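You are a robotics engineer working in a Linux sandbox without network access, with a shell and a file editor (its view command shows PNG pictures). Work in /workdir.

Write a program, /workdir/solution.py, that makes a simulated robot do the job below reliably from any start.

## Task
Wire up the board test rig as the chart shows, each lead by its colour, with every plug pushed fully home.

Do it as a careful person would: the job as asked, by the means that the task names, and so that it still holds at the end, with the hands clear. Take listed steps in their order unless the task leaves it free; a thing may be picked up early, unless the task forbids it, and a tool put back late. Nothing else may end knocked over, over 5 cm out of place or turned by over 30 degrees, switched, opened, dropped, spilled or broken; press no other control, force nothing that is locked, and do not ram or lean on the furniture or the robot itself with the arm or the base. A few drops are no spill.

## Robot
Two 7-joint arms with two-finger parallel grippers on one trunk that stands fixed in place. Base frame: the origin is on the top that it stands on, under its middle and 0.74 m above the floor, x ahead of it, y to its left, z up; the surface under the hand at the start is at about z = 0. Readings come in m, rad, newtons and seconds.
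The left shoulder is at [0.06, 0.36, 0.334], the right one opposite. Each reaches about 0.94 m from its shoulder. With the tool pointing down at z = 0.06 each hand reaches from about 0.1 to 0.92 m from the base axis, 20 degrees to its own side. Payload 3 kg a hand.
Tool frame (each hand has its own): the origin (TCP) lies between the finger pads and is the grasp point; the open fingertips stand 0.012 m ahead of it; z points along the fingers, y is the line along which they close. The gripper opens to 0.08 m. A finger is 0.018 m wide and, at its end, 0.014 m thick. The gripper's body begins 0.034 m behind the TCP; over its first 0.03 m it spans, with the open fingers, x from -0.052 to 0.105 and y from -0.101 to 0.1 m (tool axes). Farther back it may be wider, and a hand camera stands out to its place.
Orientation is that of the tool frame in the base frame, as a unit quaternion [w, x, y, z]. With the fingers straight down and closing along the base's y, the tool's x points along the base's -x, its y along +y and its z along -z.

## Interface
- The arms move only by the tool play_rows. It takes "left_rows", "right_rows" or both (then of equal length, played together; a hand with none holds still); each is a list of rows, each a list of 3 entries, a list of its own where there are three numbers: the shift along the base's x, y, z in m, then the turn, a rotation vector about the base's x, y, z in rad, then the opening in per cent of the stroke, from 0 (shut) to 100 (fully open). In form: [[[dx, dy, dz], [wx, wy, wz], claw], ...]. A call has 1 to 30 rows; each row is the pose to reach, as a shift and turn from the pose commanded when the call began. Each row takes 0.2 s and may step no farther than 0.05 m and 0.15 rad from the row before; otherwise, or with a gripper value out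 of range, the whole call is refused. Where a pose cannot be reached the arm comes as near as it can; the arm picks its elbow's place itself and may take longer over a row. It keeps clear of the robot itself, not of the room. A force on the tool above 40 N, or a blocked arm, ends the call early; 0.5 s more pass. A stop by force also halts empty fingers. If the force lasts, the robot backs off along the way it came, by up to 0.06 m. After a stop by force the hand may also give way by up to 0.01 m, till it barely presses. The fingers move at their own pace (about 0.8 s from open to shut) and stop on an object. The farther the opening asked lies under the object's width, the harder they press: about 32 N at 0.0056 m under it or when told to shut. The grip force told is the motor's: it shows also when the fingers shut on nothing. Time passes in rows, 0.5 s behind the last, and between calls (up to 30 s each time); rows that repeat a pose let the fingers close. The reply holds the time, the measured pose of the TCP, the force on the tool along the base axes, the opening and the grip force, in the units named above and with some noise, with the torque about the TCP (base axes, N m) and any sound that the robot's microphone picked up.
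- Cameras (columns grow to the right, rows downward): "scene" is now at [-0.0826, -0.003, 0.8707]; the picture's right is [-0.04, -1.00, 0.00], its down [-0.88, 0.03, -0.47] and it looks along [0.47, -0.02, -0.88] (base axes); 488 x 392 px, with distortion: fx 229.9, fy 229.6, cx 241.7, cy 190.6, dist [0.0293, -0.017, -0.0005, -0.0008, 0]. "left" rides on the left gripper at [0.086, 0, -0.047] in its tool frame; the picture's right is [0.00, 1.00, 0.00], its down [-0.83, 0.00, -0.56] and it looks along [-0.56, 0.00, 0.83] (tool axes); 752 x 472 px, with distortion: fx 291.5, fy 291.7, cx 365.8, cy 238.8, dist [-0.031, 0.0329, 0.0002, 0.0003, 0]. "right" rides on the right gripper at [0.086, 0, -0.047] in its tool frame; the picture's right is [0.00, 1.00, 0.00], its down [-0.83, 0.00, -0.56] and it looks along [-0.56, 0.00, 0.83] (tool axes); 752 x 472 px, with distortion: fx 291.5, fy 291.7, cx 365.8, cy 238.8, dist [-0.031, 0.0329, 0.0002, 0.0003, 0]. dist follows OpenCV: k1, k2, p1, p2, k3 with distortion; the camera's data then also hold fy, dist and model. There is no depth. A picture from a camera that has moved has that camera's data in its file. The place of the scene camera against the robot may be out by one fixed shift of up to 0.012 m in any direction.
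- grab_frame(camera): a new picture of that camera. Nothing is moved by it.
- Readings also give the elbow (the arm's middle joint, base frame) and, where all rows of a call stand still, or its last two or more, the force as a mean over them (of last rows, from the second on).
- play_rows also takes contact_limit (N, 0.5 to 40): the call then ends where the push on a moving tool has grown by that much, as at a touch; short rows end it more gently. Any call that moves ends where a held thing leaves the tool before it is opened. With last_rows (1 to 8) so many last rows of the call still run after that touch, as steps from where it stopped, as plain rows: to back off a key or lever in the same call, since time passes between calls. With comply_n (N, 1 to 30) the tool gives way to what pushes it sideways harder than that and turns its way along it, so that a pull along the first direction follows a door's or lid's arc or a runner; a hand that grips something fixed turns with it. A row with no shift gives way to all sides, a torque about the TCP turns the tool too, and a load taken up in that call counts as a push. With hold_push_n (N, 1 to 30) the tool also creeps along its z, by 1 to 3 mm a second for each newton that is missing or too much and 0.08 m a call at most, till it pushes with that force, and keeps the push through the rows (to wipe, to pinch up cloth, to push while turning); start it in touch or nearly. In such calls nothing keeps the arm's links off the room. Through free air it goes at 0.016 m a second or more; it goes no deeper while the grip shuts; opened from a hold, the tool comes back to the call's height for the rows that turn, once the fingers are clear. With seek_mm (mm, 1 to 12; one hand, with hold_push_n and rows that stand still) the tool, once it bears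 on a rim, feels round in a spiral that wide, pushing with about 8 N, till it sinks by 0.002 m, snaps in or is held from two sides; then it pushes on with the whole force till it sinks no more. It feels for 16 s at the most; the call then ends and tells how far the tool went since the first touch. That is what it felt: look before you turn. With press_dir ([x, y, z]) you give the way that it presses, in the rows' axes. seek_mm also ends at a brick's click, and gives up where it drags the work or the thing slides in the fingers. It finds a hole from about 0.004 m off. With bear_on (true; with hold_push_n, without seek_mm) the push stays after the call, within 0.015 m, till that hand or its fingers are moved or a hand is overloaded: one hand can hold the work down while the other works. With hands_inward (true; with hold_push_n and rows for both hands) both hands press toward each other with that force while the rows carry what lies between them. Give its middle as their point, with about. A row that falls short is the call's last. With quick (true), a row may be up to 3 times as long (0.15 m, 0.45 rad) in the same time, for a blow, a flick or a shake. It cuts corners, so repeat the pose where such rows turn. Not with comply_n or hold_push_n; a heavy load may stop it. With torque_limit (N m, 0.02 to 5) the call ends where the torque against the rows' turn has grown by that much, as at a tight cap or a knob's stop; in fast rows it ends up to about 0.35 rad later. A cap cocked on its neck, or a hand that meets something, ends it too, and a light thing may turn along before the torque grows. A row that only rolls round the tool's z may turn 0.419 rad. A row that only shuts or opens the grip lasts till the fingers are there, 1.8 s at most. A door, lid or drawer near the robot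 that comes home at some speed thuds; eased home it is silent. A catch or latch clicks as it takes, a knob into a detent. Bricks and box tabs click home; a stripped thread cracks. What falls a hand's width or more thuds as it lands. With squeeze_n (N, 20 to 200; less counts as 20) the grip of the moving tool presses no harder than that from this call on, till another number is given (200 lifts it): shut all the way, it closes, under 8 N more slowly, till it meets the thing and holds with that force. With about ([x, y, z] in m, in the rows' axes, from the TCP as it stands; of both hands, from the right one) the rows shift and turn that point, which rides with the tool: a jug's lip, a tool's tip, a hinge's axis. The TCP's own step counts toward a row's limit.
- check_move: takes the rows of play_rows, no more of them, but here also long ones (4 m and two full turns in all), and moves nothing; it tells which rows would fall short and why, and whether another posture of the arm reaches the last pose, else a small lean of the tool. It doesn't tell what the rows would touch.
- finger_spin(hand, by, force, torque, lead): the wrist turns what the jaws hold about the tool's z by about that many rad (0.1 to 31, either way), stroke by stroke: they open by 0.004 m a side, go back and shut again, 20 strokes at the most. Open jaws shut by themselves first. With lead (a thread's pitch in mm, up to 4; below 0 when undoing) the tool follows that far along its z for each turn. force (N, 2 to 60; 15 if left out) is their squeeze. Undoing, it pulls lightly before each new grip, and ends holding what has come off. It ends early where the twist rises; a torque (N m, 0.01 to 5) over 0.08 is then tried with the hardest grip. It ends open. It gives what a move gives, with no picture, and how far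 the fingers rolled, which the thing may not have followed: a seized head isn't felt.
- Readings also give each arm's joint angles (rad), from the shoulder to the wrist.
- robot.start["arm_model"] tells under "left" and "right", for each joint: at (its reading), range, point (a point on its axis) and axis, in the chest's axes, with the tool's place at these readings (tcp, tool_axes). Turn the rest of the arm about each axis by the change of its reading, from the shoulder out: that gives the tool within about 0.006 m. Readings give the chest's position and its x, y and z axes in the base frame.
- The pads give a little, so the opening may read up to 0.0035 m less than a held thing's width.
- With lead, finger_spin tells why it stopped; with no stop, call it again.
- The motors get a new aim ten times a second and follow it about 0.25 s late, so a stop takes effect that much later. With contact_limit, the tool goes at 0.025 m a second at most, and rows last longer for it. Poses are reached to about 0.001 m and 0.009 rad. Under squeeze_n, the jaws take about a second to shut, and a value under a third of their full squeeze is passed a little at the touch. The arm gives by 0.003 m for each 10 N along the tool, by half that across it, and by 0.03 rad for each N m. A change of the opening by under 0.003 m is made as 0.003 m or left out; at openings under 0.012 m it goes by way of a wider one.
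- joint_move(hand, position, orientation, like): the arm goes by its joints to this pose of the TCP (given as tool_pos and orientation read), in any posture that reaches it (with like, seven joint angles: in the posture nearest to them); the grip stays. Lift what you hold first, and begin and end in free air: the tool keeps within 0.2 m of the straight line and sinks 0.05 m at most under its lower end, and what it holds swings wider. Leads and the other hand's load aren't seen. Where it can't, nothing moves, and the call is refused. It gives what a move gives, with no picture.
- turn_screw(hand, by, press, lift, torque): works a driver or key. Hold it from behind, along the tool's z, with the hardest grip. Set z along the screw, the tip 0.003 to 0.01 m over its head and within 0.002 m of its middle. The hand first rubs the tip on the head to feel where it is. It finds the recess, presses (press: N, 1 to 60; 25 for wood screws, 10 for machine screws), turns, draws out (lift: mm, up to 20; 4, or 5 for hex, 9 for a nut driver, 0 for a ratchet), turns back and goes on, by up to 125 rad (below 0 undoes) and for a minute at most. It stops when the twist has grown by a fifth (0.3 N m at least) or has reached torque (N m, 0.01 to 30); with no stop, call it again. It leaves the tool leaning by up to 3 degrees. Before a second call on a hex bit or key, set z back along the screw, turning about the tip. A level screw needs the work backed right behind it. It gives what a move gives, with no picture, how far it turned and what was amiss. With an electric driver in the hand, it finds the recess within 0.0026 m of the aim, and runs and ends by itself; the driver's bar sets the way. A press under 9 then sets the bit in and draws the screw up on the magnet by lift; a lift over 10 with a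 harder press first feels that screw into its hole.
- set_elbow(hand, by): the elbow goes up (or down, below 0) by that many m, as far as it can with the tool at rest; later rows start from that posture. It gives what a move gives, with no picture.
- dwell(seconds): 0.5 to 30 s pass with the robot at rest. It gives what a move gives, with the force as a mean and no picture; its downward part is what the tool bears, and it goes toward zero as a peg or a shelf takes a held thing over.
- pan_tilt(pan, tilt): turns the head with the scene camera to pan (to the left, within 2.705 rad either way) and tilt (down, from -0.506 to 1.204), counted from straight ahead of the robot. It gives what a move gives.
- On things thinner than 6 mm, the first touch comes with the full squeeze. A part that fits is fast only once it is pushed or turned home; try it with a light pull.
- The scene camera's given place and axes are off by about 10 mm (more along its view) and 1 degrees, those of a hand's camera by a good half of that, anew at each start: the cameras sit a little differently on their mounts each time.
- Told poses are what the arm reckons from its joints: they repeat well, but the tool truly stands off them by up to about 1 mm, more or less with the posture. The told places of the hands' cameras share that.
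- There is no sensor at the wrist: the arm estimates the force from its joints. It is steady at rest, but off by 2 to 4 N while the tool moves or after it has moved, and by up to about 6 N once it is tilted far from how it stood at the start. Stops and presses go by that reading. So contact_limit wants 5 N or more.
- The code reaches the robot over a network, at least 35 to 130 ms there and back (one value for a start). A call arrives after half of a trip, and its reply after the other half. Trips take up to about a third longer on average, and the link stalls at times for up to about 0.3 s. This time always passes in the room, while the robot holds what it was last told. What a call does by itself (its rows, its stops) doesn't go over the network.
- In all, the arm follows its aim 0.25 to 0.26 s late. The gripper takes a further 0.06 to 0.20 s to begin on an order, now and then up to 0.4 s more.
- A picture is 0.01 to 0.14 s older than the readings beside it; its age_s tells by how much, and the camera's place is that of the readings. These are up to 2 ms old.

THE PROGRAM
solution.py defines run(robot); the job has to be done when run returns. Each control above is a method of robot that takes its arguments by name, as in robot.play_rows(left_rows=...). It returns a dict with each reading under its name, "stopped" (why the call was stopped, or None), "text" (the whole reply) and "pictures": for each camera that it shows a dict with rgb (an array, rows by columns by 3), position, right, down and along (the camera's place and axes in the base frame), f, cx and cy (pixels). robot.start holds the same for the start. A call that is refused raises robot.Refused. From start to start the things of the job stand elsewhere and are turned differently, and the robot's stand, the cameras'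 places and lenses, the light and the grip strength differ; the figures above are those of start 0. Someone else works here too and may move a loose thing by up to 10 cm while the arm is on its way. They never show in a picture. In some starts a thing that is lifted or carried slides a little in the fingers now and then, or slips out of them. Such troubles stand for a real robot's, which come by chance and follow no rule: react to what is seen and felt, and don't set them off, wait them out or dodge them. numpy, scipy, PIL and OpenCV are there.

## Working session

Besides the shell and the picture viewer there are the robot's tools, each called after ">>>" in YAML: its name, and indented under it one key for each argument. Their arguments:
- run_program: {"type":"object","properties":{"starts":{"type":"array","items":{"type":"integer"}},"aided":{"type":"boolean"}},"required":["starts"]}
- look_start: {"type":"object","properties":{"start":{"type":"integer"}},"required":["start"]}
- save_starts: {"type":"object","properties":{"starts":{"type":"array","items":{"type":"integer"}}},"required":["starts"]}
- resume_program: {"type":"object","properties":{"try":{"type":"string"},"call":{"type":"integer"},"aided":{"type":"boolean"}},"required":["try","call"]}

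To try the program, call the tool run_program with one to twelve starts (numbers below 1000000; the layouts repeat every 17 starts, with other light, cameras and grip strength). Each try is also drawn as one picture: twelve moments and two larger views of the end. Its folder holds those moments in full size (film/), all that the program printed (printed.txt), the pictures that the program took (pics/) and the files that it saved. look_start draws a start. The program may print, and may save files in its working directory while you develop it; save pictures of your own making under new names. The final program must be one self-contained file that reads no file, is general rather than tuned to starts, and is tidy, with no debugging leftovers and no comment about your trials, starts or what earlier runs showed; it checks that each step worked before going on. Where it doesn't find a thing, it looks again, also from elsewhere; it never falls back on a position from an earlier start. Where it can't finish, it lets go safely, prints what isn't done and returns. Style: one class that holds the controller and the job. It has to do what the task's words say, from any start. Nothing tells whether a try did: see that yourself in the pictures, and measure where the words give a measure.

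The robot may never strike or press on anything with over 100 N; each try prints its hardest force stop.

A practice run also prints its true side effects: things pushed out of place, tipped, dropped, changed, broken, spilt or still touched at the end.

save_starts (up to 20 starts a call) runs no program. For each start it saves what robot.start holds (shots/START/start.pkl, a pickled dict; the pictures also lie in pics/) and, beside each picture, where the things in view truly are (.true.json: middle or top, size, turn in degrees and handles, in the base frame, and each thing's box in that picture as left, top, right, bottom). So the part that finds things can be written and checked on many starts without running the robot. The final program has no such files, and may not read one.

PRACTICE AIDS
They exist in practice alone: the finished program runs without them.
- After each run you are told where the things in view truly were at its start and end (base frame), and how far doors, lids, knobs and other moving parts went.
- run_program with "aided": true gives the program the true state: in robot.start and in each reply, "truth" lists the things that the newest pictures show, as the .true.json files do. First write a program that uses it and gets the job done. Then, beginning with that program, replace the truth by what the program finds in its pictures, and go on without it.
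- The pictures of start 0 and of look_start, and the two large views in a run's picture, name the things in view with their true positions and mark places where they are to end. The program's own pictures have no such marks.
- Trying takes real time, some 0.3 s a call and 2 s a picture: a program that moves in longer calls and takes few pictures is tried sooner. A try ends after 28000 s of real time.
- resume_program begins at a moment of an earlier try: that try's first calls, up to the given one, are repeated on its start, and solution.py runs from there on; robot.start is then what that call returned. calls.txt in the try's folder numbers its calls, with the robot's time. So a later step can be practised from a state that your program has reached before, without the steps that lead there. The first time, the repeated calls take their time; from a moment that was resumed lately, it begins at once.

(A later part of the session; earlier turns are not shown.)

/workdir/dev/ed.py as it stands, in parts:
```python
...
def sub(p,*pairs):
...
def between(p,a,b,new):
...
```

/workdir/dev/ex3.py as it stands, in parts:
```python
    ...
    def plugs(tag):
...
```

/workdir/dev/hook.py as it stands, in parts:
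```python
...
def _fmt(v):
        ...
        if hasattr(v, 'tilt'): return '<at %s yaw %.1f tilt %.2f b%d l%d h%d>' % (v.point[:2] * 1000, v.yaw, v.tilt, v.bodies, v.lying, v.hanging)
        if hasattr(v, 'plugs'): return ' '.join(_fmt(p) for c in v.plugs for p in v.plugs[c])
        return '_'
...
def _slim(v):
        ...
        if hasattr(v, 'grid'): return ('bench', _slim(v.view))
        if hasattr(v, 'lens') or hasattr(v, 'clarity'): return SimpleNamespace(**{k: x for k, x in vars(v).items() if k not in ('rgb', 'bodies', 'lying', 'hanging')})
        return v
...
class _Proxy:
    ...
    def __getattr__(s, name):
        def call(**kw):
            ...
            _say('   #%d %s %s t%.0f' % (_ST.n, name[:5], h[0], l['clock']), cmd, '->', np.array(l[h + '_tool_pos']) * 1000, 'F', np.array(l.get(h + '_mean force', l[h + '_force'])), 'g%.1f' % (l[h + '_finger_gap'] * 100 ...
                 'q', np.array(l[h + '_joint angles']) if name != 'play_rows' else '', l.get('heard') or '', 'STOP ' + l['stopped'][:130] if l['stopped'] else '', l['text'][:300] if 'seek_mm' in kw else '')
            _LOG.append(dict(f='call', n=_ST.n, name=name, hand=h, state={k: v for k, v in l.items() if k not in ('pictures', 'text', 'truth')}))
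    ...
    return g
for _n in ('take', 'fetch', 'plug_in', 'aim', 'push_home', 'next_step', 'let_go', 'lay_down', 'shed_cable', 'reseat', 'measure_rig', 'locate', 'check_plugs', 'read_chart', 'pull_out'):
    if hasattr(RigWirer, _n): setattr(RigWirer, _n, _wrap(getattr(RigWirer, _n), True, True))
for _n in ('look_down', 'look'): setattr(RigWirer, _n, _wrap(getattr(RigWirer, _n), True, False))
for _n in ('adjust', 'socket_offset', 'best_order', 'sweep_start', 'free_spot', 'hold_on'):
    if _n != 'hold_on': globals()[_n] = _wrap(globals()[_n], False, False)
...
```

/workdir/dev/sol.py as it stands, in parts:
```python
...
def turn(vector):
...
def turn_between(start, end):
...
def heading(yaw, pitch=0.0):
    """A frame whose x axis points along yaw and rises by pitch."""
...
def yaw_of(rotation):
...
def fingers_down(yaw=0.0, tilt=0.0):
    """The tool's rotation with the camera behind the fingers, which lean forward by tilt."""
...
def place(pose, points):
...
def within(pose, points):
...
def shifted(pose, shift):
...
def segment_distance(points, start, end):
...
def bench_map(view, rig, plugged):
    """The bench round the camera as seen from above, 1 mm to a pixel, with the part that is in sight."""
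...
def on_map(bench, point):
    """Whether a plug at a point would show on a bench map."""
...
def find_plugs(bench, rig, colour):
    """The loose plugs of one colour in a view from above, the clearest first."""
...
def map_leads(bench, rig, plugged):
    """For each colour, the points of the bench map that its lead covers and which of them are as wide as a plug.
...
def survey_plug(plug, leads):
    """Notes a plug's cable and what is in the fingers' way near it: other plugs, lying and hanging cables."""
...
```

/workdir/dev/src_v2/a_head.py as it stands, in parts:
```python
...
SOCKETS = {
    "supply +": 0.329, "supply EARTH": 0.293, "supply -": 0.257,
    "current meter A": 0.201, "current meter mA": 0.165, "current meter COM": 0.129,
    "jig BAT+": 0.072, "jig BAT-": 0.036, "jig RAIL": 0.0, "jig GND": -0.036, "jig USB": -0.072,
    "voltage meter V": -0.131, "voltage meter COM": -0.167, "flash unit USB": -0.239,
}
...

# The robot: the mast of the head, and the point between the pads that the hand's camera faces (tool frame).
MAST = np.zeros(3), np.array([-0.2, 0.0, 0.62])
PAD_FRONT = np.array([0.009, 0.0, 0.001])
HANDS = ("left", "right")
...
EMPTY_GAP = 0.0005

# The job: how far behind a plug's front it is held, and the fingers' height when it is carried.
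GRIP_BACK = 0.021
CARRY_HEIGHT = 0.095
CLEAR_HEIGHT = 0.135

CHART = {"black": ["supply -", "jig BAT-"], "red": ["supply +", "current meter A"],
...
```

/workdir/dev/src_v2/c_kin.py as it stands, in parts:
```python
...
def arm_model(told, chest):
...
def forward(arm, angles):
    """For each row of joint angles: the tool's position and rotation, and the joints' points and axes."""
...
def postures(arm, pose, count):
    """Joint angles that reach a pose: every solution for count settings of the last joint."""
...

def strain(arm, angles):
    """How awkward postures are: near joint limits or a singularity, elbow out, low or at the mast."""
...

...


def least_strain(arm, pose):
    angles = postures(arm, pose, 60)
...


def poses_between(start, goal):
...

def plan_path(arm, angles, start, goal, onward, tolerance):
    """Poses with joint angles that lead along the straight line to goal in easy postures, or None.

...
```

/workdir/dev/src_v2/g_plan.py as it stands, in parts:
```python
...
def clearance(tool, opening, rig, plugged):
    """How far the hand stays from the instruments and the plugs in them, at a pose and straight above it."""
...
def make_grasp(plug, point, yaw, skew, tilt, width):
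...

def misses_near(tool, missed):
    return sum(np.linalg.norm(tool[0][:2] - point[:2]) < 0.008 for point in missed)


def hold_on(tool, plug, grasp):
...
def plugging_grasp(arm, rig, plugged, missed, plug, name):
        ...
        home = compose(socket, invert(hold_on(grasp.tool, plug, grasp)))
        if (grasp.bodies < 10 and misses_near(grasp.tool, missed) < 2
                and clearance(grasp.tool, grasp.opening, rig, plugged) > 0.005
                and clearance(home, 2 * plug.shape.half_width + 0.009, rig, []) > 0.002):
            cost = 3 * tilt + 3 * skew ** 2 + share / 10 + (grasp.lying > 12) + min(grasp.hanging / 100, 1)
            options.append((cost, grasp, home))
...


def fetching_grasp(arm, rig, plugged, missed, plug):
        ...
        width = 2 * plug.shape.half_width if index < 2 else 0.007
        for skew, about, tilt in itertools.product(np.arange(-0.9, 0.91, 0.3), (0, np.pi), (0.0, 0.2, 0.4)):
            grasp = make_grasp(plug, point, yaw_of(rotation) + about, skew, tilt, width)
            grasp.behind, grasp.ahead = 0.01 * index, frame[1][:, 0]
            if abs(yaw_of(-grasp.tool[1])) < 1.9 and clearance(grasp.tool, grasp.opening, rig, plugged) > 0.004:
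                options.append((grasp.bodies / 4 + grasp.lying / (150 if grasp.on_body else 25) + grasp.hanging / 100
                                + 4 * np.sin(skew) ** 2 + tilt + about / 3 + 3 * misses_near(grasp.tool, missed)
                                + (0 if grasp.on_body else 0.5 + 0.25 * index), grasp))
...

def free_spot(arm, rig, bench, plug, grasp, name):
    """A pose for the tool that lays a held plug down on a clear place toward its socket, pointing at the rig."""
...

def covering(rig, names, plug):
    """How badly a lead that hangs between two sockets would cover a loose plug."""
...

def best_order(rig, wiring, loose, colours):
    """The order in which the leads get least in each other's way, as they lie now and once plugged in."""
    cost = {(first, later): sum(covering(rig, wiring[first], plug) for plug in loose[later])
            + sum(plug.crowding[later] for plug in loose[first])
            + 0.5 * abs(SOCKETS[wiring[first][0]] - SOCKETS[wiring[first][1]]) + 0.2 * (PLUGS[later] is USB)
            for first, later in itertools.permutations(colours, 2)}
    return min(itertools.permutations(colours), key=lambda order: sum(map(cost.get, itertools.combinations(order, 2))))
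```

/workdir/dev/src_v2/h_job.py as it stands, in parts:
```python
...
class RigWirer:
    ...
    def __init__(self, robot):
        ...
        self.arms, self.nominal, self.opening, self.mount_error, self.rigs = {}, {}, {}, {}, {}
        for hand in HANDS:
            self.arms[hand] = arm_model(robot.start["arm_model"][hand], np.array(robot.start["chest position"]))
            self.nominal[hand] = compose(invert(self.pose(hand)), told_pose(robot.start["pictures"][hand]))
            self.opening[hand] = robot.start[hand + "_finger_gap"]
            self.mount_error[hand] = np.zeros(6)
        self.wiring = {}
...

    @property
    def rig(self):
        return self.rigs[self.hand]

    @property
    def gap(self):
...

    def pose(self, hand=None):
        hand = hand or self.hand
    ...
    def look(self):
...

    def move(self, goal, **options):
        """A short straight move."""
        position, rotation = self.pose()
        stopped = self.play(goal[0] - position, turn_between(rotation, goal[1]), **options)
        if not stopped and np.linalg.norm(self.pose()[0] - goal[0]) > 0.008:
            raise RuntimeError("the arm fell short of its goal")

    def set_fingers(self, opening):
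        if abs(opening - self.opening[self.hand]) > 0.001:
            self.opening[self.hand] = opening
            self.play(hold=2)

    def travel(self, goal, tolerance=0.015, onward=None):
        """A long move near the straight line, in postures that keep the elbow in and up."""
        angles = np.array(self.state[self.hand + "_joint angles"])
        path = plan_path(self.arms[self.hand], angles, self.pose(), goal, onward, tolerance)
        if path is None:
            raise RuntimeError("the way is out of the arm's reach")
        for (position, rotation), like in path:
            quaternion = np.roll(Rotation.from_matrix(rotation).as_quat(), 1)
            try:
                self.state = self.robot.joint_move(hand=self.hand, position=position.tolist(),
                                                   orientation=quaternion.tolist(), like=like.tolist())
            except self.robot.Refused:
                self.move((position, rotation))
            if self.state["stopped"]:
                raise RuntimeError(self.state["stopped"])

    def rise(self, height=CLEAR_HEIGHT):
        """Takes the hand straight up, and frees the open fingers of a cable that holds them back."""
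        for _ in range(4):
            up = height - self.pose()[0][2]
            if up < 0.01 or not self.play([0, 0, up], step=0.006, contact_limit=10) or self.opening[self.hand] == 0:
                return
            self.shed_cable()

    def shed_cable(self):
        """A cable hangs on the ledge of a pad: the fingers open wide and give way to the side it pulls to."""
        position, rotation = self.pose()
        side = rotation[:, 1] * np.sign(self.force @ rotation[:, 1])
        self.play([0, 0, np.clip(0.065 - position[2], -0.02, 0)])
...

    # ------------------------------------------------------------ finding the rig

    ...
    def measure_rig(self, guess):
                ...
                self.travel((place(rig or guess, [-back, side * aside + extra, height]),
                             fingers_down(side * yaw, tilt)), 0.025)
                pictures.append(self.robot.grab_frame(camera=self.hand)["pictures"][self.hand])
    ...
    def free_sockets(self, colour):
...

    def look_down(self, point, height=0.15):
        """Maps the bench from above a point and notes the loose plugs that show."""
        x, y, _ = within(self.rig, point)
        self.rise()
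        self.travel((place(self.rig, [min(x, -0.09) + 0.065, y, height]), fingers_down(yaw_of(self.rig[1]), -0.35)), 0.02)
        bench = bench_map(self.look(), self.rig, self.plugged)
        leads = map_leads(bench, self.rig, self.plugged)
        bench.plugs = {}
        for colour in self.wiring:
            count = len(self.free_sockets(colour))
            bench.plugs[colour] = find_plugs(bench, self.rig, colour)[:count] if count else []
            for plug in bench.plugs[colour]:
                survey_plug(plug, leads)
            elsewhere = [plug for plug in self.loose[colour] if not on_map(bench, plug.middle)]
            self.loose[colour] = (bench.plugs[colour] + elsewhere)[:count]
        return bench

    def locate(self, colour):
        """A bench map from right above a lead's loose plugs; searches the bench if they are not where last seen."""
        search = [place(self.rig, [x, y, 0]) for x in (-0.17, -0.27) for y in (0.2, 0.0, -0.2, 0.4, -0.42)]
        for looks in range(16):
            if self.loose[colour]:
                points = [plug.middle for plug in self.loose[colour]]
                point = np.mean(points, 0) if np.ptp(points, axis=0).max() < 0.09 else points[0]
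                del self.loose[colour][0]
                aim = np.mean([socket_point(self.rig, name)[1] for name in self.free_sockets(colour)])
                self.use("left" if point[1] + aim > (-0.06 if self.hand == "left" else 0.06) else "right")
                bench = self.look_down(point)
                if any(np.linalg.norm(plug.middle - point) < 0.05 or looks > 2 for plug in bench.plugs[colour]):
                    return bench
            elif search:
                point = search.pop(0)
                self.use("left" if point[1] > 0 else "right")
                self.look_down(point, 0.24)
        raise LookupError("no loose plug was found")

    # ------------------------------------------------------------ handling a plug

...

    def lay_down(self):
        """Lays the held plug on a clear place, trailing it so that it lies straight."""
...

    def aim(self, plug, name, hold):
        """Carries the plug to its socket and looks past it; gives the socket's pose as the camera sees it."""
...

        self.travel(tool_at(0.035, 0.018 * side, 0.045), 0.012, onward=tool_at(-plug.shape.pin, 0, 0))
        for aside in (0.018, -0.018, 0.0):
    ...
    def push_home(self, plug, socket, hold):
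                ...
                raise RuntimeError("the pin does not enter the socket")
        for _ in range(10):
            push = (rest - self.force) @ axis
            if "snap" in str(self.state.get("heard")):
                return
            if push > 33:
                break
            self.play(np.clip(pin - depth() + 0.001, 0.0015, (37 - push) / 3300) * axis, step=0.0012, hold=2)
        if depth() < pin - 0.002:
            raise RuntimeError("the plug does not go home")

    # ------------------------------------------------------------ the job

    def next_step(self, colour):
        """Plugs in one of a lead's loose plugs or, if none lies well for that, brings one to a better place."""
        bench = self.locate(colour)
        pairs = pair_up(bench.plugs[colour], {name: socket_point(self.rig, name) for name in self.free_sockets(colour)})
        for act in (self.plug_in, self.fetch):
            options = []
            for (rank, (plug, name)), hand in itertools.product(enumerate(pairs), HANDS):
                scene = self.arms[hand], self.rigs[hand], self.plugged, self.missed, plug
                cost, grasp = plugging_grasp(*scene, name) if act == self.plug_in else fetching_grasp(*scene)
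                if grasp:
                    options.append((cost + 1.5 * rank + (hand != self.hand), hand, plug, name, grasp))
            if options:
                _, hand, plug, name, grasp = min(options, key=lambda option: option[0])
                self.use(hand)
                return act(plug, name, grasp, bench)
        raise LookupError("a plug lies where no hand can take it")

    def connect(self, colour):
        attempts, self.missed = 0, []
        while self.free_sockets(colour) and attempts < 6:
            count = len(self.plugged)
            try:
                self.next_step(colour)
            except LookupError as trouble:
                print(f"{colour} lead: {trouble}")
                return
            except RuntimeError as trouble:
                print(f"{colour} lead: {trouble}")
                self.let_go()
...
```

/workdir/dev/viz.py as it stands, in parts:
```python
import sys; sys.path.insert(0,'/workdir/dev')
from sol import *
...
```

View /tmp/m.png

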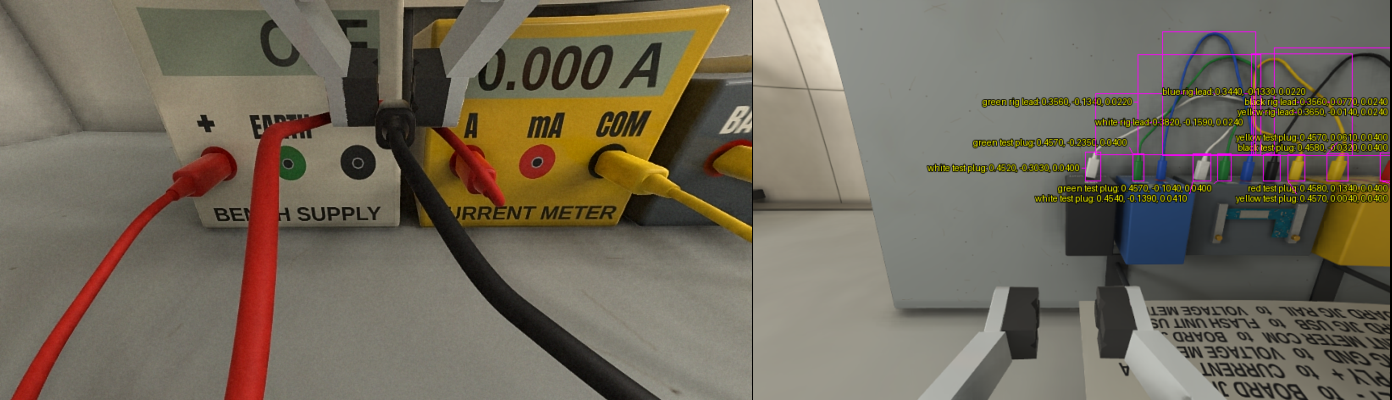

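```bash
cd /workdir/src; cat ../dev/ed.py; python3 - <<'E'
import sys; sys.path.insert(0,'/workdir/dev')
from ed import *
sub('a_head.py',
('''# The job: how far behind a plug's front it is held, and the fingers' height when it is carried.
GRIP_BACK = 0.021
CARRY_HEIGHT = 0.095
CLEAR_HEIGHT = 0.135
''','''# The job: how far behind its front a plug is held, and the fingers' heights over the bench when
# they carry a plug, when they pass over the rig and when a whole lead hangs from them.
GRIP_BACK = 0.021
CARRY_HEIGHT = 0.095
CLEAR_HEIGHT = 0.135
HANG_HEIGHT = 0.505
'''),
('''# The robot: the mast of the head, and the point between the pads that the hand's camera faces (tool frame).
MAST = np.zeros(3), np.array([-0.2, 0.0, 0.62])
''','''# The robot: the mast of the head, the left hand's waiting place, and the point between the pads
# that a hand's camera faces (tool frame).
MAST = np.zeros(3), np.array([-0.2, 0.0, 0.62])
PARK = np.array([0.22, 0.33, 0.78])
'''))
between('c_kin.py','def strain(','def least_strain','''def inward(arm):
    """1 or -1: the direction along y in which the other arm stands."""
    return -np.sign(arm.point[0, 1])


def strain(arm, angles):
    """How awkward postures are: near joint limits, a singularity, the mast or the other arm, or elbow out or low."""
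    def over(amount):
        return np.maximum(amount, 0) ** 2

    tool, _, points, axes = forward(arm, angles)
    margin = np.minimum(angles - arm.range[:, 0], arm.range[:, 1] - angles)
    jacobian = np.concatenate([np.cross(axes, tool[:, None] - points), 0.3 * axes], 2)
    shoulder, elbow, wrist = arm.point[0], points[:, 3], points[:, 6]
    outward = -inward(arm) * elbow[:, 1]
    other_arm = shoulder * [1, -1, 1], PARK * [1, inward(arm), 1]
    return ((20 * over(0.4 - margin) + 200 * over(0.15 - margin)).sum(1)
            + 300 * over(0.1 - np.linalg.svd(jacobian, compute_uv=False)[:, -1])
            + 3000 * over(outward - 0.35) + 100 * over(0.45 - elbow[:, 2]) + 2000 * over(0.03 - outward)
            + 3000 * over(0.19 - segment_distance(elbow, *MAST))
            + 3000 * over(0.24 - segment_distance(wrist, *other_arm))
            + 3000 * over(0.2 - np.hypot(*(tool - shoulder).T[:2])) * (tool[:, 2] < 0.55)
            + 300 * over(0.3 - outward) * (tool[:, 2] > 0.7)
            + 3 * over(1.2 - angles[:, 0]) + 0.5 * np.maximum(-angles[:, 4], 0))


''')
sub('g_plan.py',
('''def misses_near(''','''def can_take(arm, rig, plugged, grasp):
    """Whether the wrist can turn that far, which is farther inward than outward, and the hand has room."""
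    return (-1.6 < inward(arm) * yaw_of(-grasp.tool[1]) < 2.9
            and clearance(grasp.tool, grasp.opening, rig, plugged) > 0.0045)


def misses_near('''),
('''        if (grasp.bodies < 10 and misses_near(grasp.tool, missed) < 2
                and clearance(grasp.tool, grasp.opening, rig, plugged) > 0.005
''','''        if (grasp.bodies < 10 and misses_near(grasp.tool, missed) < 2 and can_take(arm, rig, plugged, grasp)
'''),
('''(grasp.lying > 12) + min(grasp.hanging / 100, 1)''','''(grasp.lying > 12) + min(grasp.hanging / 50, 4)'''),
('''        for skew, about, tilt in itertools.product(np.arange(-0.9, 0.91, 0.3), (0, np.pi), (0.0, 0.2, 0.4)):
            grasp = make_grasp(plug, point, yaw_of(rotation) + about, skew, tilt, width)
            grasp.behind, grasp.ahead = 0.01 * index, frame[1][:, 0]
            if abs(yaw_of(-grasp.tool[1])) < 1.9 and clearance(grasp.tool, grasp.opening, rig, plugged) > 0.004:
''','''        for skew, tilt in itertools.product(np.arange(-0.9, 0.91, 0.3), (0.0, 0.2, 0.4)):
            grasp = make_grasp(plug, point, yaw_of(rotation), skew, tilt, width)
            grasp.behind, grasp.ahead = 0.01 * index, frame[1][:, 0]
            if can_take(arm, rig, plugged, grasp):
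'''),
('''tilt + about / 3 + 3''','''tilt + 3'''))
between('g_plan.py','def free_spot(','def covering(','''# ---------------------------------------------------------------- choosing places and the order

def clear_spots(rig, bench, colour, wanted, other_end):
    """Places for a plug to lie in front of the rig, with their costs, the best first.

    A good place is clear of the other leads, near the rig's y = wanted, and on that side of the
    lead's other end, which is at y = other_end.
    """
    others = [lead for name, lead in bench.leads.items() if name != colour]
    unseen = bench.grid[~bench.seen][::9]
    points = within(rig, np.vstack([lead.raised for lead in others] + [unseen]))
    weights = np.concatenate([np.full(len(lead.raised), 1.5 + 2 * lead.hangs) + lead.wide for lead in others]
                             + [np.full(len(unseen), 2.0)])
    options = []
    for depth, width in itertools.product(np.arange(0.08, 0.161, 0.01), np.arange(0.05, 0.25, 0.007)):
        y = other_end + width * np.sign(wanted - other_end)
        covered = weights @ np.exp(-((points[:, 0] + depth) / 0.03) ** 2 - ((points[:, 1] - y) / 0.028) ** 2) / 200
        cost = covered + 4 * abs(y - wanted) + 8 * abs(depth - 0.1) + 15 * max(width - 0.17, 0)
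        options.append((cost, place(rig, [-depth, y, 0])))
    return sorted(options, key=lambda option: option[0])


def landing_path(arm, rig, spot, grasp):
    """Tool poses that lower the far plug of a hanging lead onto a spot and lead the held plug round in a U.

    The held plug always points the way it goes, so that the lead comes to lie without a twist.
    """
    side, top = inward(arm), HANG_HEIGHT - grasp.behind
    return [(place((spot, rig[1]), [-back, side * aside, max(top - drop, 0.13)]),
             rig[1] @ fingers_down(side * yaw, grasp.tilt + lean))
            for back, aside, drop, yaw, lean in ((0.02, 0.02, 0.0, 2.7, 0.3), (0.02, 0.02, 0.06, 2.7, 0.3),
                                                 (0.08, 0.025, 0.15, 2.7, 0.3), (0.13, 0.035, 0.26, 2.5, 0.2),
                                                 (0.11, 0.07, 0.33, 1.3, 0.0))]


def landing_spot(arm, rig, bench, colour, names, grasp):
    """The cost of the best place for a lead's far plug while the held one goes to names[0], and that place."""
    options = [(cost + max(least_strain(arm, pose) for pose in landing_path(arm, rig, spot, grasp)[1:]), spot)
               for cost, spot in clear_spots(rig, bench, colour, SOCKETS[names[1]], SOCKETS[names[0]])[:90:3]]
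    return min(options, key=lambda option: option[0])


def laying_pose(arm, rig, spots, grasp):
    """The tool's pose that lays a held plug on the best of some spots, pointing at the rig."""
    options = [(cost, (spot + [-grasp.behind, 0, grasp.tool[0][2] + 0.002], fingers_down(0, grasp.tilt)))
               for cost, spot in spots[:120:2]]
    return min(options, key=lambda option: option[0] + least_strain(arm, option[1]))[1]


''')
between('g_plan.py','def best_order(',None,'''def best_order(rig, wiring, loose, colours):
    """The order in which the leads get least in each other's way; one free plug is enough to take a lead."""
    def mostly_least(costs):
        return min(costs, default=0) + 0.3 * max(costs, default=0)

    cost = {(first, later): mostly_least([covering(rig, wiring[first], plug) for plug in loose[later]])
            + mostly_least([plug.crowding[later] for plug in loose[first]])
            + 1.5 * abs(SOCKETS[wiring[first][0]] - SOCKETS[wiring[first][1]])
            for first, later in itertools.permutations(colours, 2)}
    return min(itertools.permutations(colours),
               key=lambda order: sum(map(cost.get, itertools.combinations(order, 2))))
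''') if False else None
s=open('g_plan.py').read(); i=s.index('def best_order(')
open('g_plan.py','w').write(s[:i]+'''def best_order(rig, wiring, loose, colours):
    """The order in which the leads get least in each other's way; one free plug is enough to take a lead."""
    def mostly_least(costs):
        return min(costs, default=0) + 0.3 * max(costs, default=0)

    cost = {(first, later): mostly_least([covering(rig, wiring[first], plug) for plug in loose[later]])
            + mostly_least([plug.crowding[later] for plug in loose[first]])
            + 1.5 * abs(SOCKETS[wiring[first][0]] - SOCKETS[wiring[first][1]])
            for first, later in itertools.permutations(colours, 2)}
    return min(itertools.permutations(colours),
               key=lambda order: sum(map(cost.get, itertools.combinations(order, 2))))
''')

between('h_job.py','    def move(self','    # ------------------------------------------------------------ finding the rig','''    def move(self, goal, **options):
        """A short straight move. With limits, tells whether one of them stopped it."""
        position, rotation = self.pose()
        stopped = self.play(goal[0] - position, turn_between(rotation, goal[1]), **options)
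        if not stopped and np.linalg.norm(self.pose()[0] - goal[0]) > 0.008:
            raise RuntimeError("the arm fell short of its goal")
        return stopped

    def set_fingers(self, opening):
        if abs(opening - self.opening[self.hand]) > 0.001:
            self.opening[self.hand] = opening
            self.play(hold=2)

    def travel(self, goal, tolerance=0.015, onward=None):
        """A long move near the straight line, in postures that keep the elbow in and up.

        With a lead in the hand it is slow, and ends as soon as the cable pulls.
        """
        path = plan_path(self.arms[self.hand], self.angles, self.pose(), goal, onward, tolerance)
        if path is None:
            raise RuntimeError("the way is out of the arm's reach")
        for (position, rotation), like in path:
            if self.held:
                here = self.pose()
                if self.play(position - here[0], turn_between(here[1], rotation), step=0.01, contact_limit=10):
                    raise RuntimeError("the lead is caught or has left the fingers")
                if np.abs(self.angles - like).max() < 0.3 and np.linalg.norm(self.pose()[0] - position) < 0.005:
                    continue
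            quaternion = np.roll(Rotation.from_matrix(rotation).as_quat(), 1)
            try:
                self.state = self.robot.joint_move(hand=self.hand, position=position.tolist(),
                                                   orientation=quaternion.tolist(), like=like.tolist())
            except self.robot.Refused:
                self.move((position, rotation))
            if self.state["stopped"]:
                raise RuntimeError(self.state["stopped"])

    def rise(self, height=CLEAR_HEIGHT):
        """Takes the hand straight up, and frees the open fingers of a cable that holds them back."""
        for _ in range(4):
            up = height - self.pose()[0][2]
            if up < 0.01 or not self.play([0, 0, up], step=0.006, contact_limit=10) or self.opening[self.hand] == 0:
                return
            self.shed_cable()

    def shed_cable(self):
        """A cable hangs on the ledge of a pad: the fingers open wide and give way to the side it pulls to."""
        position, rotation = self.pose()
        side = rotation[:, 1] * np.sign(self.force @ rotation[:, 1])
        self.play([0, 0, np.clip(0.065 - position[2], -0.02, 0)])
        self.opening[self.hand] = 0.07
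        self.play(0.04 * side, step=0.008, contact_limit=10)

    def park(self):
        self.rise()
        self.travel((PARK * [1, -inward(self.arms[self.hand]), 1], fingers_down(0, 0.8)), 0.05)

    def use(self, hand):
        if hand != self.hand:
            self.park()
            self.hand = hand
            self.travel((np.array([0.42, -0.2 * inward(self.arms[hand]), 0.35]), fingers_down()), 0.05)

''')
sub('h_job.py',
('''    def pose(self, hand=None):''','''    @property
    def angles(self):
        return np.array(self.state[self.hand + "_joint angles"])

    def pose(self, hand=None):'''),
('''        for hand in HANDS:
            self.use(hand)
            guess = self.measure_rig(guess)
            self.look_down(place(guess, [-0.17, 0.2 if hand == "left" else -0.2, 0]), 0.24)
''','''        for hand in HANDS:
            self.use(hand)
            guess = self.measure_rig(guess)
            self.look_down(place(guess, [-0.17, -0.2 * inward(self.arms[hand]), 0]), 0.24)
'''))
between('h_job.py','    def look_down(','    # ------------------------------------------------------------ handling a plug','''    def look_down(self, point, height=0.15):
        """Maps the bench from above a point and notes the loose plugs that show."""
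        if point[1] * inward(self.arms[self.hand]) > 0.2 and len(self.rigs) == 2:
            self.use("left" if point[1] > 0 else "right")
        x, y, _ = within(self.rig, point)
        self.rise()
        self.travel((place(self.rig, [min(x, -0.09) + 0.065, y, height]), self.rig[1] @ fingers_down(0, -0.35)), 0.02)
        bench = bench_map(self.look(), self.rig, self.plugged)
        bench.leads, bench.plugs = map_leads(bench, self.rig, self.plugged), {}
        for colour in self.wiring:
            count = len(self.free_sockets(colour))
            found = bench.plugs[colour] = find_plugs(bench, self.rig, colour)[:count] if count else []
            for plug in found:
                survey_plug(plug, bench.leads)
            unseen = [old for old in self.loose[colour] if (height > 0.2 or not on_map(bench, old.middle))
                      and all(np.linalg.norm(old.middle - plug.middle) > 0.03 for plug in found)]
            self.loose[colour] = (found + unseen)[:count]
        return bench

    def locate(self, colour):
        """A bench map from right above a lead's loose plugs; searches the bench if they are not where last seen."""
        search = [(-0.17, y, 0.24) for y in (0.25, -0.25)] + [(-0.1, y, 0.15) for y in np.arange(-0.3, 0.41, 0.14)]
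        search += [(-0.26, y, 0.24) for y in (0.35, 0.12, -0.12, -0.35)]
        for looks in range(22):
            if self.loose[colour]:
                points = [plug.middle for plug in self.loose[colour]]
                point = np.mean(points, 0) if np.ptp(points, axis=0).max() < 0.09 else points[0]
                del self.loose[colour][0]
                bench = self.look_down(point)
                if any(np.linalg.norm(plug.middle - point) < 0.06 or looks > 2 for plug in bench.plugs[colour]):
                    return bench
            elif search:
                x, y, height = search.pop(0)
                self.look_down(place(self.rig, [x, y, 0]), height)
        raise LookupError("no loose plug was found")

''')
between('h_job.py','    def lay_down(','    def aim(','''    def lay_out(self, step):
        """Lifts a whole lead till it hangs free of all others, and lands its far plug on a clear spot."""
        arm = self.arms[self.hand]
        y = inward(arm) * np.clip(inward(arm) * self.pose()[0][1], -0.3, 0.1)
        apex = np.array([self.rig[0][0] - 0.12, y, HANG_HEIGHT - step.grasp.behind]), fingers_down(0, -0.2)
        path = [apex, *landing_path(arm, self.rig, step.landing, step.grasp)]
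        for pose, onward in zip(path, path[1:] + [None]):
            self.travel(pose, 0.025, onward)
        self.loose[step.plug.colour] = [step.plug, SimpleNamespace(middle=step.landing, crowding=step.plug.crowding)]

    def lay_down(self, step):
        """Lays the held plug on a clear place, trailing it so that it lies straight."""
        plug, grasp = step.plug, step.grasp
        other_end = SOCKETS[step.names[1]] if step.landing is None else within(self.rig, step.landing)[1]
        spots = clear_spots(self.rig, step.overview, plug.colour, SOCKETS[step.names[0]], other_end)
        pose = laying_pose(self.arms[self.hand], self.rig, spots, grasp)
        trail = np.array([0 if grasp.on_body else min(grasp.behind, 0.04), 0, 0])
        self.travel((np.r_[(pose[0] + trail)[:2], CARRY_HEIGHT], pose[1]), onward=pose)
        self.move(shifted(pose, trail + [0, 0, 0.04]))
        self.move(pose, step=0.005, contact_limit=7)
        plug.middle = pose[0] + [grasp.behind, 0, 0]
        self.release()

    def release(self):
        self.held = None
        self.set_fingers(max(self.gap + 0.009, 0.015))
        self.rise()

    def let_go(self):
        """After a step that failed: lays down whatever is held and takes the hand up out of the way."""
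        if self.held and self.gap > EMPTY_GAP:
            try:
                self.draw_back(self.held.grasp)
                self.rise(CARRY_HEIGHT)
                self.lay_down(self.held)
            except RuntimeError as trouble:
                print(f"The plug is put down on the spot: {trouble}")
        if self.opening[self.hand] == 0 and self.gap > EMPTY_GAP:
            self.play([0, 0, min(0.018 - self.pose()[0][2], 0)], step=0.005, contact_limit=8)
            self.release()
        self.held = None
        self.rise()

    def carry_out(self, step):
        """Takes a plug and, if the grasp is fit for that, plugs it in; else lays it down in a better place."""
        plug, grasp = step.plug, step.grasp
        self.take(plug, grasp, step.bench)
        self.held, hold = step, hold_on(self.pose(), plug, grasp)
        self.lift(plug, grasp)
        if step.landing is not None:
            self.lay_out(step)
        if not step.plugging:
            return self.lay_down(step)
        self.check_hold(plug.shape)
        self.push_home(plug, self.aim(plug, step.names[0], hold), hold)
        self.plugged[step.names[0]], self.held = plug.colour, None
        self.loose[plug.colour] = [other for other in self.loose[plug.colour] if other is not plug]
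        self.leave_socket(plug.shape)

    def leave_socket(self, shape):
        self.set_fingers(2 * shape.half_width + 0.009)
        self.play(self.rig[1] @ [-0.012, 0, 0.03], step=0.012)
        self.rise()

''')
sub('h_job.py',
('''        for _ in range(10):
            push = (rest - self.force) @ axis
            if "snap" in str(self.state.get("heard")):
                return
            if push > 33:
                break
            self.play(np.clip(pin - depth() + 0.001, 0.0015, (37 - push) / 3300) * axis, step=0.0012, hold=2)
        if depth() < pin - 0.002:
            raise RuntimeError("the plug does not go home")
''','''        while "snap" not in str(self.state.get("heard")):
            push = (rest - self.force) @ axis
            if push > 33 or depth() > pin + 0.006:
                raise RuntimeError("the plug does not snap home")
            self.play(np.clip(pin - depth() + 0.001, 0.0015, (37 - push) / 3300) * axis, step=0.0012, hold=2)
'''))
between('h_job.py','    def next_step(','    def connect(','''    def next_step(self, colour):
        """Looks at a lead and chooses which hand takes which of its plugs, how, and for which socket.

        A lead with both ends loose is laid out anew. The held plug then goes to the socket on the
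        hand's inward side, because the wrist turns far enough only that way.
        """
        middle = np.mean([SOCKETS[name] for name in self.wiring[colour]])
        overview = self.look_down(place(self.rig, [-0.16, middle, 0]), 0.24)
        bench = self.locate(colour)
        for plugging in (True, False):
            steps = []
            for plug, hand in itertools.product(bench.plugs[colour], HANDS):
                arm, rig = self.arms[hand], self.rigs[hand]
                names = sorted(self.wiring[colour], key=lambda name: (name in self.plugged, -inward(arm) * SOCKETS[name]))
                scene = arm, rig, self.plugged, self.missed, plug
                cost, grasp = plugging_grasp(*scene, names[0]) if plugging else fetching_grasp(*scene)
                extra, landing = 0, None
                if grasp and names[1] not in self.plugged:
                    extra, landing = landing_spot(arm, rig, overview, colour, names, grasp)
                if grasp and extra < np.inf:
                    steps.append(SimpleNamespace(
                        cost=cost + extra - 2 * plug.clarity + 0.7 * (hand != self.hand), hand=hand, plug=plug, grasp=grasp,
                        names=names, plugging=plugging, landing=landing, bench=bench, overview=overview))
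            if steps:
                return min(steps, key=lambda step: step.cost)
        raise LookupError("a plug lies where no hand can take it")

''')
sub('h_job.py',('''                self.next_step(colour)
''','''                step = self.next_step(colour)
                self.use(step.hand)
                self.carry_out(step)
'''))
sub('../dev/hook.py',
("""        if hasattr(v, 'plugs'):""","""        if hasattr(v, 'plugging'): return '%s %s %s >%s %s land %s cost %.1f' % ('PLUG' if v.plugging else 'FETCH', v.hand[0], _fmt(v.plug), v.names[0], _fmt(v.grasp), _fmt(v.landing), v.cost)
        if hasattr(v, 'plugs'):"""),
("""        if hasattr(v, 'lens') or""","""        if hasattr(v, 'plugging'): return SimpleNamespace(**{k: _slim(x) for k, x in vars(v).items()})
        if hasattr(v, 'lens') or"""),
("""'q', np.array(l[h + '_joint angles']) if name != 'play_rows' else ''""","""'q', np.array(l[h + '_joint angles']) if name != 'play_rows' or kw.get('contact_limit') == 10 else ''"""),
("""('take', 'fetch', 'plug_in', 'aim',""","""('take', 'carry_out', 'lay_out', 'aim',"""),
("""'sweep_start', 'free_spot', 'hold_on')""","""'sweep_start', 'laying_pose', 'hold_on')"""))
E
cat > ../dev/ev.py <<'E'
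import sys,re
for run in sys.argv[1:]:
    print('==',run); last=''; n=0; out=[]
    for l in open(f'/workdir/runs/{run}/notes.txt'):
        m=re.match(r'   #(\d+) ',l)
        if m: n=int(m.group(1))
        l=re.sub(r'\s+',' ',l.strip())
        if l.startswith('> carry_out'):
            g=re.match(r'> carry_out \((\w+) (\w) <(\w+) \[ ?(\S+) (\S+) \S+ ?\] yaw (\S+) c(\S+)> >(.*?) <at \[ ?(\S+) .*?\] yaw (\S+) tilt (\S+) (.*)> land (.*) cost (\S+)\)',l).groups()
            land='' if g[12]=='None' else 'L%.0f,%.0f'%tuple(float(x) for x in g[12].strip('[] ').split()[:2])
            out.append(f"#{n} {'' if g[0]=='PLUG' else 'FETCH '}{g[1]} {g[2]} {float(g[3]):.0f},{float(g[4]):.0f} y{g[5]} c{float(g[6]):.1f} >{g[7].split()[-1]} {'@%.0f '%float(g[8]) if g[0]!='PLUG' else ''}s{g[9]} {g[11].replace('b0 ','').replace('l0 ','').replace('h0','')} {land}")
        elif l.startswith('!!'):
            msg=l.split(' ',2)[2]
            if msg!=last: out.append(f'   #{n} {l[:110].replace("RuntimeError","")}')
            last=msg; continue
        elif l.startswith(('> shed','> reseat','> pull_out')) or 'REFUSED' in l: out.append(f'   #{n} {l[:50]}')
        elif 'clock:' in l or ('STOP' in l and re.search('sank|felt|seek|spiral',l)): out.append(f'   #{n} seek')
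        elif 'STOP' in l and 'changed by' not in l: out.append(f'   #{n} '+l[l.find('STOP'):][:100])
        elif 'thud' in l: out.append(f'   #{n} thud')
        last=''
    print('\n'.join(out))
E
cd ..; sh dev/mk.sh; cat > /tmp/a.py <<'E'
import sys,time; sys.path.insert(0,'/workdir/dev')
from viz import *
np.set_printoptions(precision=2,suppress=True,linewidth=200)
st=pickle.load(open('/workdir/shots/0/start.pkl','rb'))
arms={h:arm_model(st['arm_model'][h],np.array(st['chest position'])) for h in HANDS}
def go(arm,q,pose,goal,tol,onward=None,say=''):
    p=plan_path(arm,q,pose,goal,onward,tol)
    print(say,len(p),p[-1][1],'strain %.1f'%strain(arm,np.array([a for _,a in p])).max(),'elbow',forward(arm,p[-1][1][None])[2][0,3], 'jump %.1f'%max(np.abs(a-b).max() for a,b in zip([q]+[a for _,a in p],[a for _,a in p]))); return p[-1][1],goal
for h,rig,y in (('left',(np.array([0.42,-0.12,0]),np.eye(3)),0.15),('right',(np.array([0.47,-0.13,0]),np.eye(3)),-0.36)):
    arm=arms[h]; q=np.array(st[h+'_joint angles']); pose=arm.tool; i=inward(arm)
    q,pose=go(arm,q,pose,(PARK*[1,-i,1],fingers_down(0,.8)),0.05,say='park')
    q,pose=go(arm,q,pose,(np.array([0.42,-0.2*i,0.35]),fingers_down()),0.05,say='use')
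    q,pose=go(arm,q,pose,(np.array([0.36,y*0.7,0.095]),fingers_down(0,0.3)),0.015,say='pick')
    g=SimpleNamespace(behind=0.007,tilt=0.3)
    path=[(np.array([rig[0][0]-0.12,y*0.7,0.5]),fingers_down(0,-0.2))]+landing_path(arm,rig,np.array([rig[0][0]-0.1,y,0]),g)+[(np.array([rig[0][0]-0.07,y+0.12*i,0.09]),fingers_down(0,.3))]
    for a,b in zip(path,path[1:]+[None]): q,pose=go(arm,q,pose,a,0.025,b)
    q,pose=go(arm,q,pose,(PARK*[1,-i,1],fingers_down(0,.8)),0.05,say='park')
E
python3 /tmp/a.py
```

```text
import os
os.chdir('/workdir/src')
def sub(p,*pairs):
    s=open(p).read()
    for a,b in pairs:
        assert s.count(a)==1,(p,a,s.count(a)); s=s.replace(a,b)
    open(p,'w').write(s)
def between(p,a,b,new):
    s=open(p).read(); i=s.index(a); j=s.index(b,i) if b else len(s); open(p,'w').write(s[:i]+new+s[j:])
park 2 [-0.01 -1.18  0.06  1.96  0.03  1.56  0.04] strain 4.4 elbow [-0.2   0.35  0.53] jump 1.0
use 2 [ 0.2  -0.5   0.2   2.51  0.11  1.12  0.33] strain 3.8 elbow [-0.02  0.36  0.65] jump 0.6
pick 3 [ 1.28  0.13 -0.68  2.75 -1.12  0.1   1.72] strain 2.9 elbow [0.14 0.28 0.64] jump 0.8
 4 [ 2.5   1.01 -2.37  2.08  0.67  2.05  0.04] strain 3.5 elbow [-0.09  0.17  0.55] jump 1.4
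 1 [ 2.46  0.79 -2.41  2.1   0.76  2.23 -2.67] strain 0.0 elbow [-0.05  0.2   0.6 ] jump 2.7
 1 [ 2.45  0.85 -2.35  2.25  0.79  2.13 -2.74] strain 0.0 elbow [-0.06  0.19  0.59] jump 0.2
 1 [ 2.59  1.06 -2.3   2.56  0.91  2.05 -2.79] strain 0.4 elbow [-0.12  0.18  0.54] jump 0.3
 2 [ 0.16 -0.88  0.66  2.95  0.99  1.37 -2.35] strain 50.4 elbow [-0.15  0.34  0.58] jump 2.1
 3 [-0.74  0.38  2.04  2.73  2.24 -0.43 -2.35] strain 33.3 elbow [0.17 0.36 0.64] jump 2.0
 2 [ 1.12  0.46 -0.04  2.17  2.53 -0.44 -1.52] strain 10.8 elbow [0.16 0.17 0.58] jump 1.8
park 5 [-0.01 -1.18  0.06  1.96  0.03  1.56  0.04] strain 8.5 elbow [-0.2   0.35  0.53] jump 1.4
park 2 [-0.01 -1.18  0.05  1.96  0.03  1.56  0.04] strain 4.4 elbow [-0.2  -0.35  0.53] jump 1.0
use 2 [ 0.2  -0.5   0.2   2.51  0.11  1.12  0.33] strain 3.8 elbow [-0.02 -0.36  0.65] jump 0.6
pick 3 [ 1.73  0.46 -1.56  2.95 -1.25 -0.41  1.53] strain 12.9 elbow [ 0.12 -0.21  0.62] jump 1.1
 3 [ 1.87  1.26 -2.42  2.11  0.65  2.21 -0.65] strain 10.8 elbow [ 0.03 -0.07  0.49] jump 2.3
 1 [ 2.09  0.64 -2.46  2.05  0.37  2.21 -3.17] strain 0.0 elbow [ 0.04 -0.21  0.63] jump 2.5
 1 [ 2.14  0.66 -2.44  2.22  0.39  2.07 -3.17] strain 0.0 elbow [ 0.03 -0.21  0.62] jump 0.2
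 1 [ 2.25  0.83 -2.48  2.57  0.43  1.91 -3.24] strain 0.0 elbow [-0.02 -0.18  0.59] jump 0.4Traceback (most recent call last):
  File "/tmp/a.py", line 16, in <module>
    for a,b in zip(path,path[1:]+[None]): q,pose=go(arm,q,pose,a,0.025,b)
                                                 ~~^^^^^^^^^^^^^^^^^^^^^^
  File "/tmp/a.py", line 8, in go
    print(say,len(p),p[-1][1],'strain %.1f'%strain(arm,np.array([a for _,a in p])).max(),'elbow',forward(arm,p[-1][1][None])[2][0,3], 'jump %.1f'%max(np.abs(a-b).max() for a,b in zip([q]+[a for _,a in p],[a for _,a in p]))); return p[-1][1],goal
              ~~~^^^
TypeError: object of type 'NoneType' has no len()
```

```bash
cd /workdir; cat > /tmp/a.py <<'E'
import sys,time; sys.path.insert(0,'/workdir/dev')
from viz import *
np.set_printoptions(precision=0,suppress=True,linewidth=200)
st=pickle.load(open('/workdir/shots/0/start.pkl','rb'))
arms={h:arm_model(st['arm_model'][h],np.array(st['chest position'])) for h in HANDS}
arm=arms['left']
def lp(spot,tab,side=-1,tilt=0.3):
    return [(spot+[-b,side*a,0.5-d],fingers_down(side*y,tilt+l)) for b,a,d,y,l in tab]
T={'now':((0.02,0.02,0,2.7,0.3),(0.08,0.025,0.15,2.7,0.3),(0.13,0.035,0.26,2.5,0.2),(0.11,0.07,0.33,1.3,0.0)),
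'b':((0.02,0.02,0,2.7,0.1),(0.07,0.025,0.15,2.7,0.4),(0.10,0.035,0.25,2.5,0.4),(0.06,0.08,0.32,1.3,-0.2))}
for k,tab in T.items():
  for face in (0.42,0.48):
    print(k,face,*['%.2f:%s'%(y,np.minimum([least_strain(arm,p) for p in lp(np.array([face-0.1,y,0]),tab)],99).round().astype(int)) for y in (-0.4,-0.3,-0.2,-0.1,0,0.1,0.15,0.2,0.3)])
E
python3 /tmp/a.py
```

```text
now 0.42 -0.40:[99 99 16 12] -0.30:[ 8  7 15 20] -0.20:[0 0 1 5] -0.10:[0 0 1 0] 0.00:[0 0 1 1] 0.10:[0 0 4 4] 0.15:[0 0 6 2] 0.20:[0 0 8 7] 0.30:[ 0  0 40 13]
now 0.48 -0.40:[99 99  2  2] -0.30:[99  0  1  2] -0.20:[0 0 0 0] -0.10:[0 0 0 0] 0.00:[0 0 0 1] 0.10:[0 0 3 2] 0.15:[0 0 3 2] 0.20:[0 0 3 6] 0.30:[0 0 2 8]
b 0.42 -0.40:[99 99  4 99] -0.30:[99  3  3  4] -0.20:[1 0 0 1] -0.10:[0 0 0 0] 0.00:[0 0 1 1] 0.10:[0 0 1 1] 0.15:[0 0 2 3] 0.20:[0 0 2 7] 0.30:[ 0  0  3 20]
b 0.48 -0.40:[99 99  1 99] -0.30:[99  0  0  0] -0.20:[0 0 0 0] -0.10:[0 0 0 0] 0.00:[0 0 0 0] 0.10:[0 0 0 0] 0.15:[0 0 0 1] 0.20:[0 0 0 2] 0.30:[0 0 0 5]
```

```bash
cd /workdir/src; python3 - <<'E'
import sys; sys.path.insert(0,'/workdir/dev')
from ed import *
between('c_kin.py','def plan_path(',None,'''def plan_path(arm, angles, corners, onward, tolerance):
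    """Poses with joint angles that lead along straight lines through corners in easy postures, or None.

    The last posture is one from which the arm can go on smoothly to the pose onward, if there is one.
    """
    poses, ends = corners[:1], []
    for start, goal in zip(corners, corners[1:]):
        poses += poses_between(start, goal)[1:]
        ends.append(len(poses) - 1)
    poses += poses_between(corners[-1], onward)[1:] if onward else []
    choices, links, totals = [angles[None]], [], np.zeros(1)
    for k in range(1, len(poses)):
        options = postures(arm, poses[k], 240)
        if not len(options):
            return None
        change = np.sum((options[:, None] - choices[-1]) ** 2, 2)
        sums = totals + (0.5 * change + 0.3 * change ** 2) * (20 if k > ends[-1] or len(ends) > 1 else 1)
        totals = sums.min(1) + strain(arm, options) * (2 if k in (ends[-1], len(poses) - 1) else 0.3)
        choices.append(options)
        links.append(sums.argmin(1))
    index, path = totals.argmin(), [angles] * len(poses)
    for k in range(len(poses) - 1, 0, -1):
        path[k], index = choices[k][index], links[k - 1][index]

    def keeps_to_line(i, j):
        shares = np.linspace(0, 1, 9)[:, None]
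        positions, rotations, _, _ = forward(arm, path[i] + shares * (path[j] - path[i]))
        wanted = turn(shares * turn_between(poses[i][1], poses[j][1])) @ poses[i][1]
        astray = Rotation.from_matrix(rotations @ wanted.swapaxes(1, 2)).magnitude().max()
        return max(segment_distance(positions, poses[i][0], poses[j][0]).max(), astray / 10) < tolerance

    stops = [0]
    for end in ends:
        while stops[-1] < end:
            i = stops[-1]
            stops.append(next((j for j in range(end, i + 1, -1) if keeps_to_line(i, j)), i + 1))
    return [(poses[k], path[k]) for k in stops[1:]]
''')
sub('g_plan.py',('''             rig[1] @ fingers_down(side * yaw, grasp.tilt + lean))
            for back, aside, drop, yaw, lean in ((0.02, 0.02, 0.0, 2.7, 0.3), (0.02, 0.02, 0.06, 2.7, 0.3),
                                                 (0.08, 0.025, 0.15, 2.7, 0.3), (0.13, 0.035, 0.26, 2.5, 0.2),
                                                 (0.11, 0.07, 0.33, 1.3, 0.0))]''',
'''             rig[1] @ heading(0, -lean) @ fingers_down(side * yaw, grasp.tilt))
            for back, aside, drop, yaw, lean in ((0.02, 0.02, 0.0, 2.7, 0.1), (0.02, 0.02, 0.06, 2.7, 0.2),
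                                                 (0.07, 0.025, 0.15, 2.7, 0.35), (0.11, 0.035, 0.25, 2.5, 0.4),
                                                 (0.09, 0.07, 0.32, 1.3, 0.35))]'''),
('landing_path(arm, rig, spot, grasp)[1:]), spot)','landing_path(arm, rig, spot, grasp)), spot)'))
sub('h_job.py',
('''    def travel(self, goal, tolerance=0.015, onward=None):
        """A long move near the straight line, in postures that keep the elbow in and up.
''','''    def travel(self, *goals, tolerance=0.015, onward=None):
        """A long move near the straight lines through some poses, in postures that keep the elbow in and up.
'''),
('''        path = plan_path(self.arms[self.hand], self.angles, self.pose(), goal, onward, tolerance)
''','''        path = plan_path(self.arm, self.angles, [self.pose(), *goals], onward, tolerance)
'''),
('''                if np.abs(self.angles - like).max() < 0.3 and np.linalg.norm(self.pose()[0] - position) < 0.005:
''','''                actual, planned = strain(self.arm, np.array([self.angles, like]))
                if actual < planned + 6 and np.linalg.norm(self.pose()[0] - position) < 0.005:
'''),
('''    @property
    def rig(self):''','''    @property
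    def arm(self):
        return self.arms[self.hand]

    @property
    def rig(self):'''),
('fingers_down(0, 0.8)), 0.05)','fingers_down(0, 0.8)), tolerance=0.05)'),
('fingers_down()), 0.05)','fingers_down()), tolerance=0.05)'),
('fingers_down(side * yaw, tilt)), 0.025)','fingers_down(side * yaw, tilt)), tolerance=0.025)'),
('fingers_down(0, -0.35)), 0.02)','fingers_down(0, -0.35)))'),
('0.045), 0.012, onward','0.045), onward'),
('''        arm = self.arms[self.hand]
        y = inward(arm) * np.clip(inward(arm) * self.pose()[0][1], -0.3, 0.1)
''','''        y = inward(self.arm) * np.clip(inward(self.arm) * self.pose()[0][1], -0.3, 0.1)
'''),
('''        path = [apex, *landing_path(arm, self.rig, step.landing, step.grasp)]
        for pose, onward in zip(path, path[1:] + [None]):
            self.travel(pose, 0.025, onward)
''','''        path = landing_path(self.arm, self.rig, step.landing, step.grasp)
        self.travel(apex, onward=path[0], tolerance=0.025)
        self.travel(*path, onward=(step.landing + [0.02, 0, CARRY_HEIGHT], fingers_down(0, step.grasp.tilt)))
'''))
s=open('h_job.py').read().replace('self.arms[self.hand]','self.arm').replace('        return self.arm\n','        return self.arms[self.hand]\n'); open('h_job.py','w').write(s)
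E
cd ..; sh dev/mk.sh; grep -n "self.arm\b" src/h_job.py | head -20
```

```text
83:        path = plan_path(self.arm, self.angles, [self.pose(), *goals], onward, tolerance)
91:                actual, planned = strain(self.arm, np.array([self.angles, like]))
121:        self.travel((PARK * [1, -inward(self.arm), 1], fingers_down(0, 0.8)), tolerance=0.05)
177:        if point[1] * inward(self.arm) > 0.2 and len(self.rigs) == 2:
271:        y = inward(self.arm) * np.clip(inward(self.arm) * self.pose()[0][1], -0.3, 0.1)
273:        path = landing_path(self.arm, self.rig, step.landing, step.grasp)
283:        pose = laying_pose(self.arm, self.rig, spots, grasp)
```

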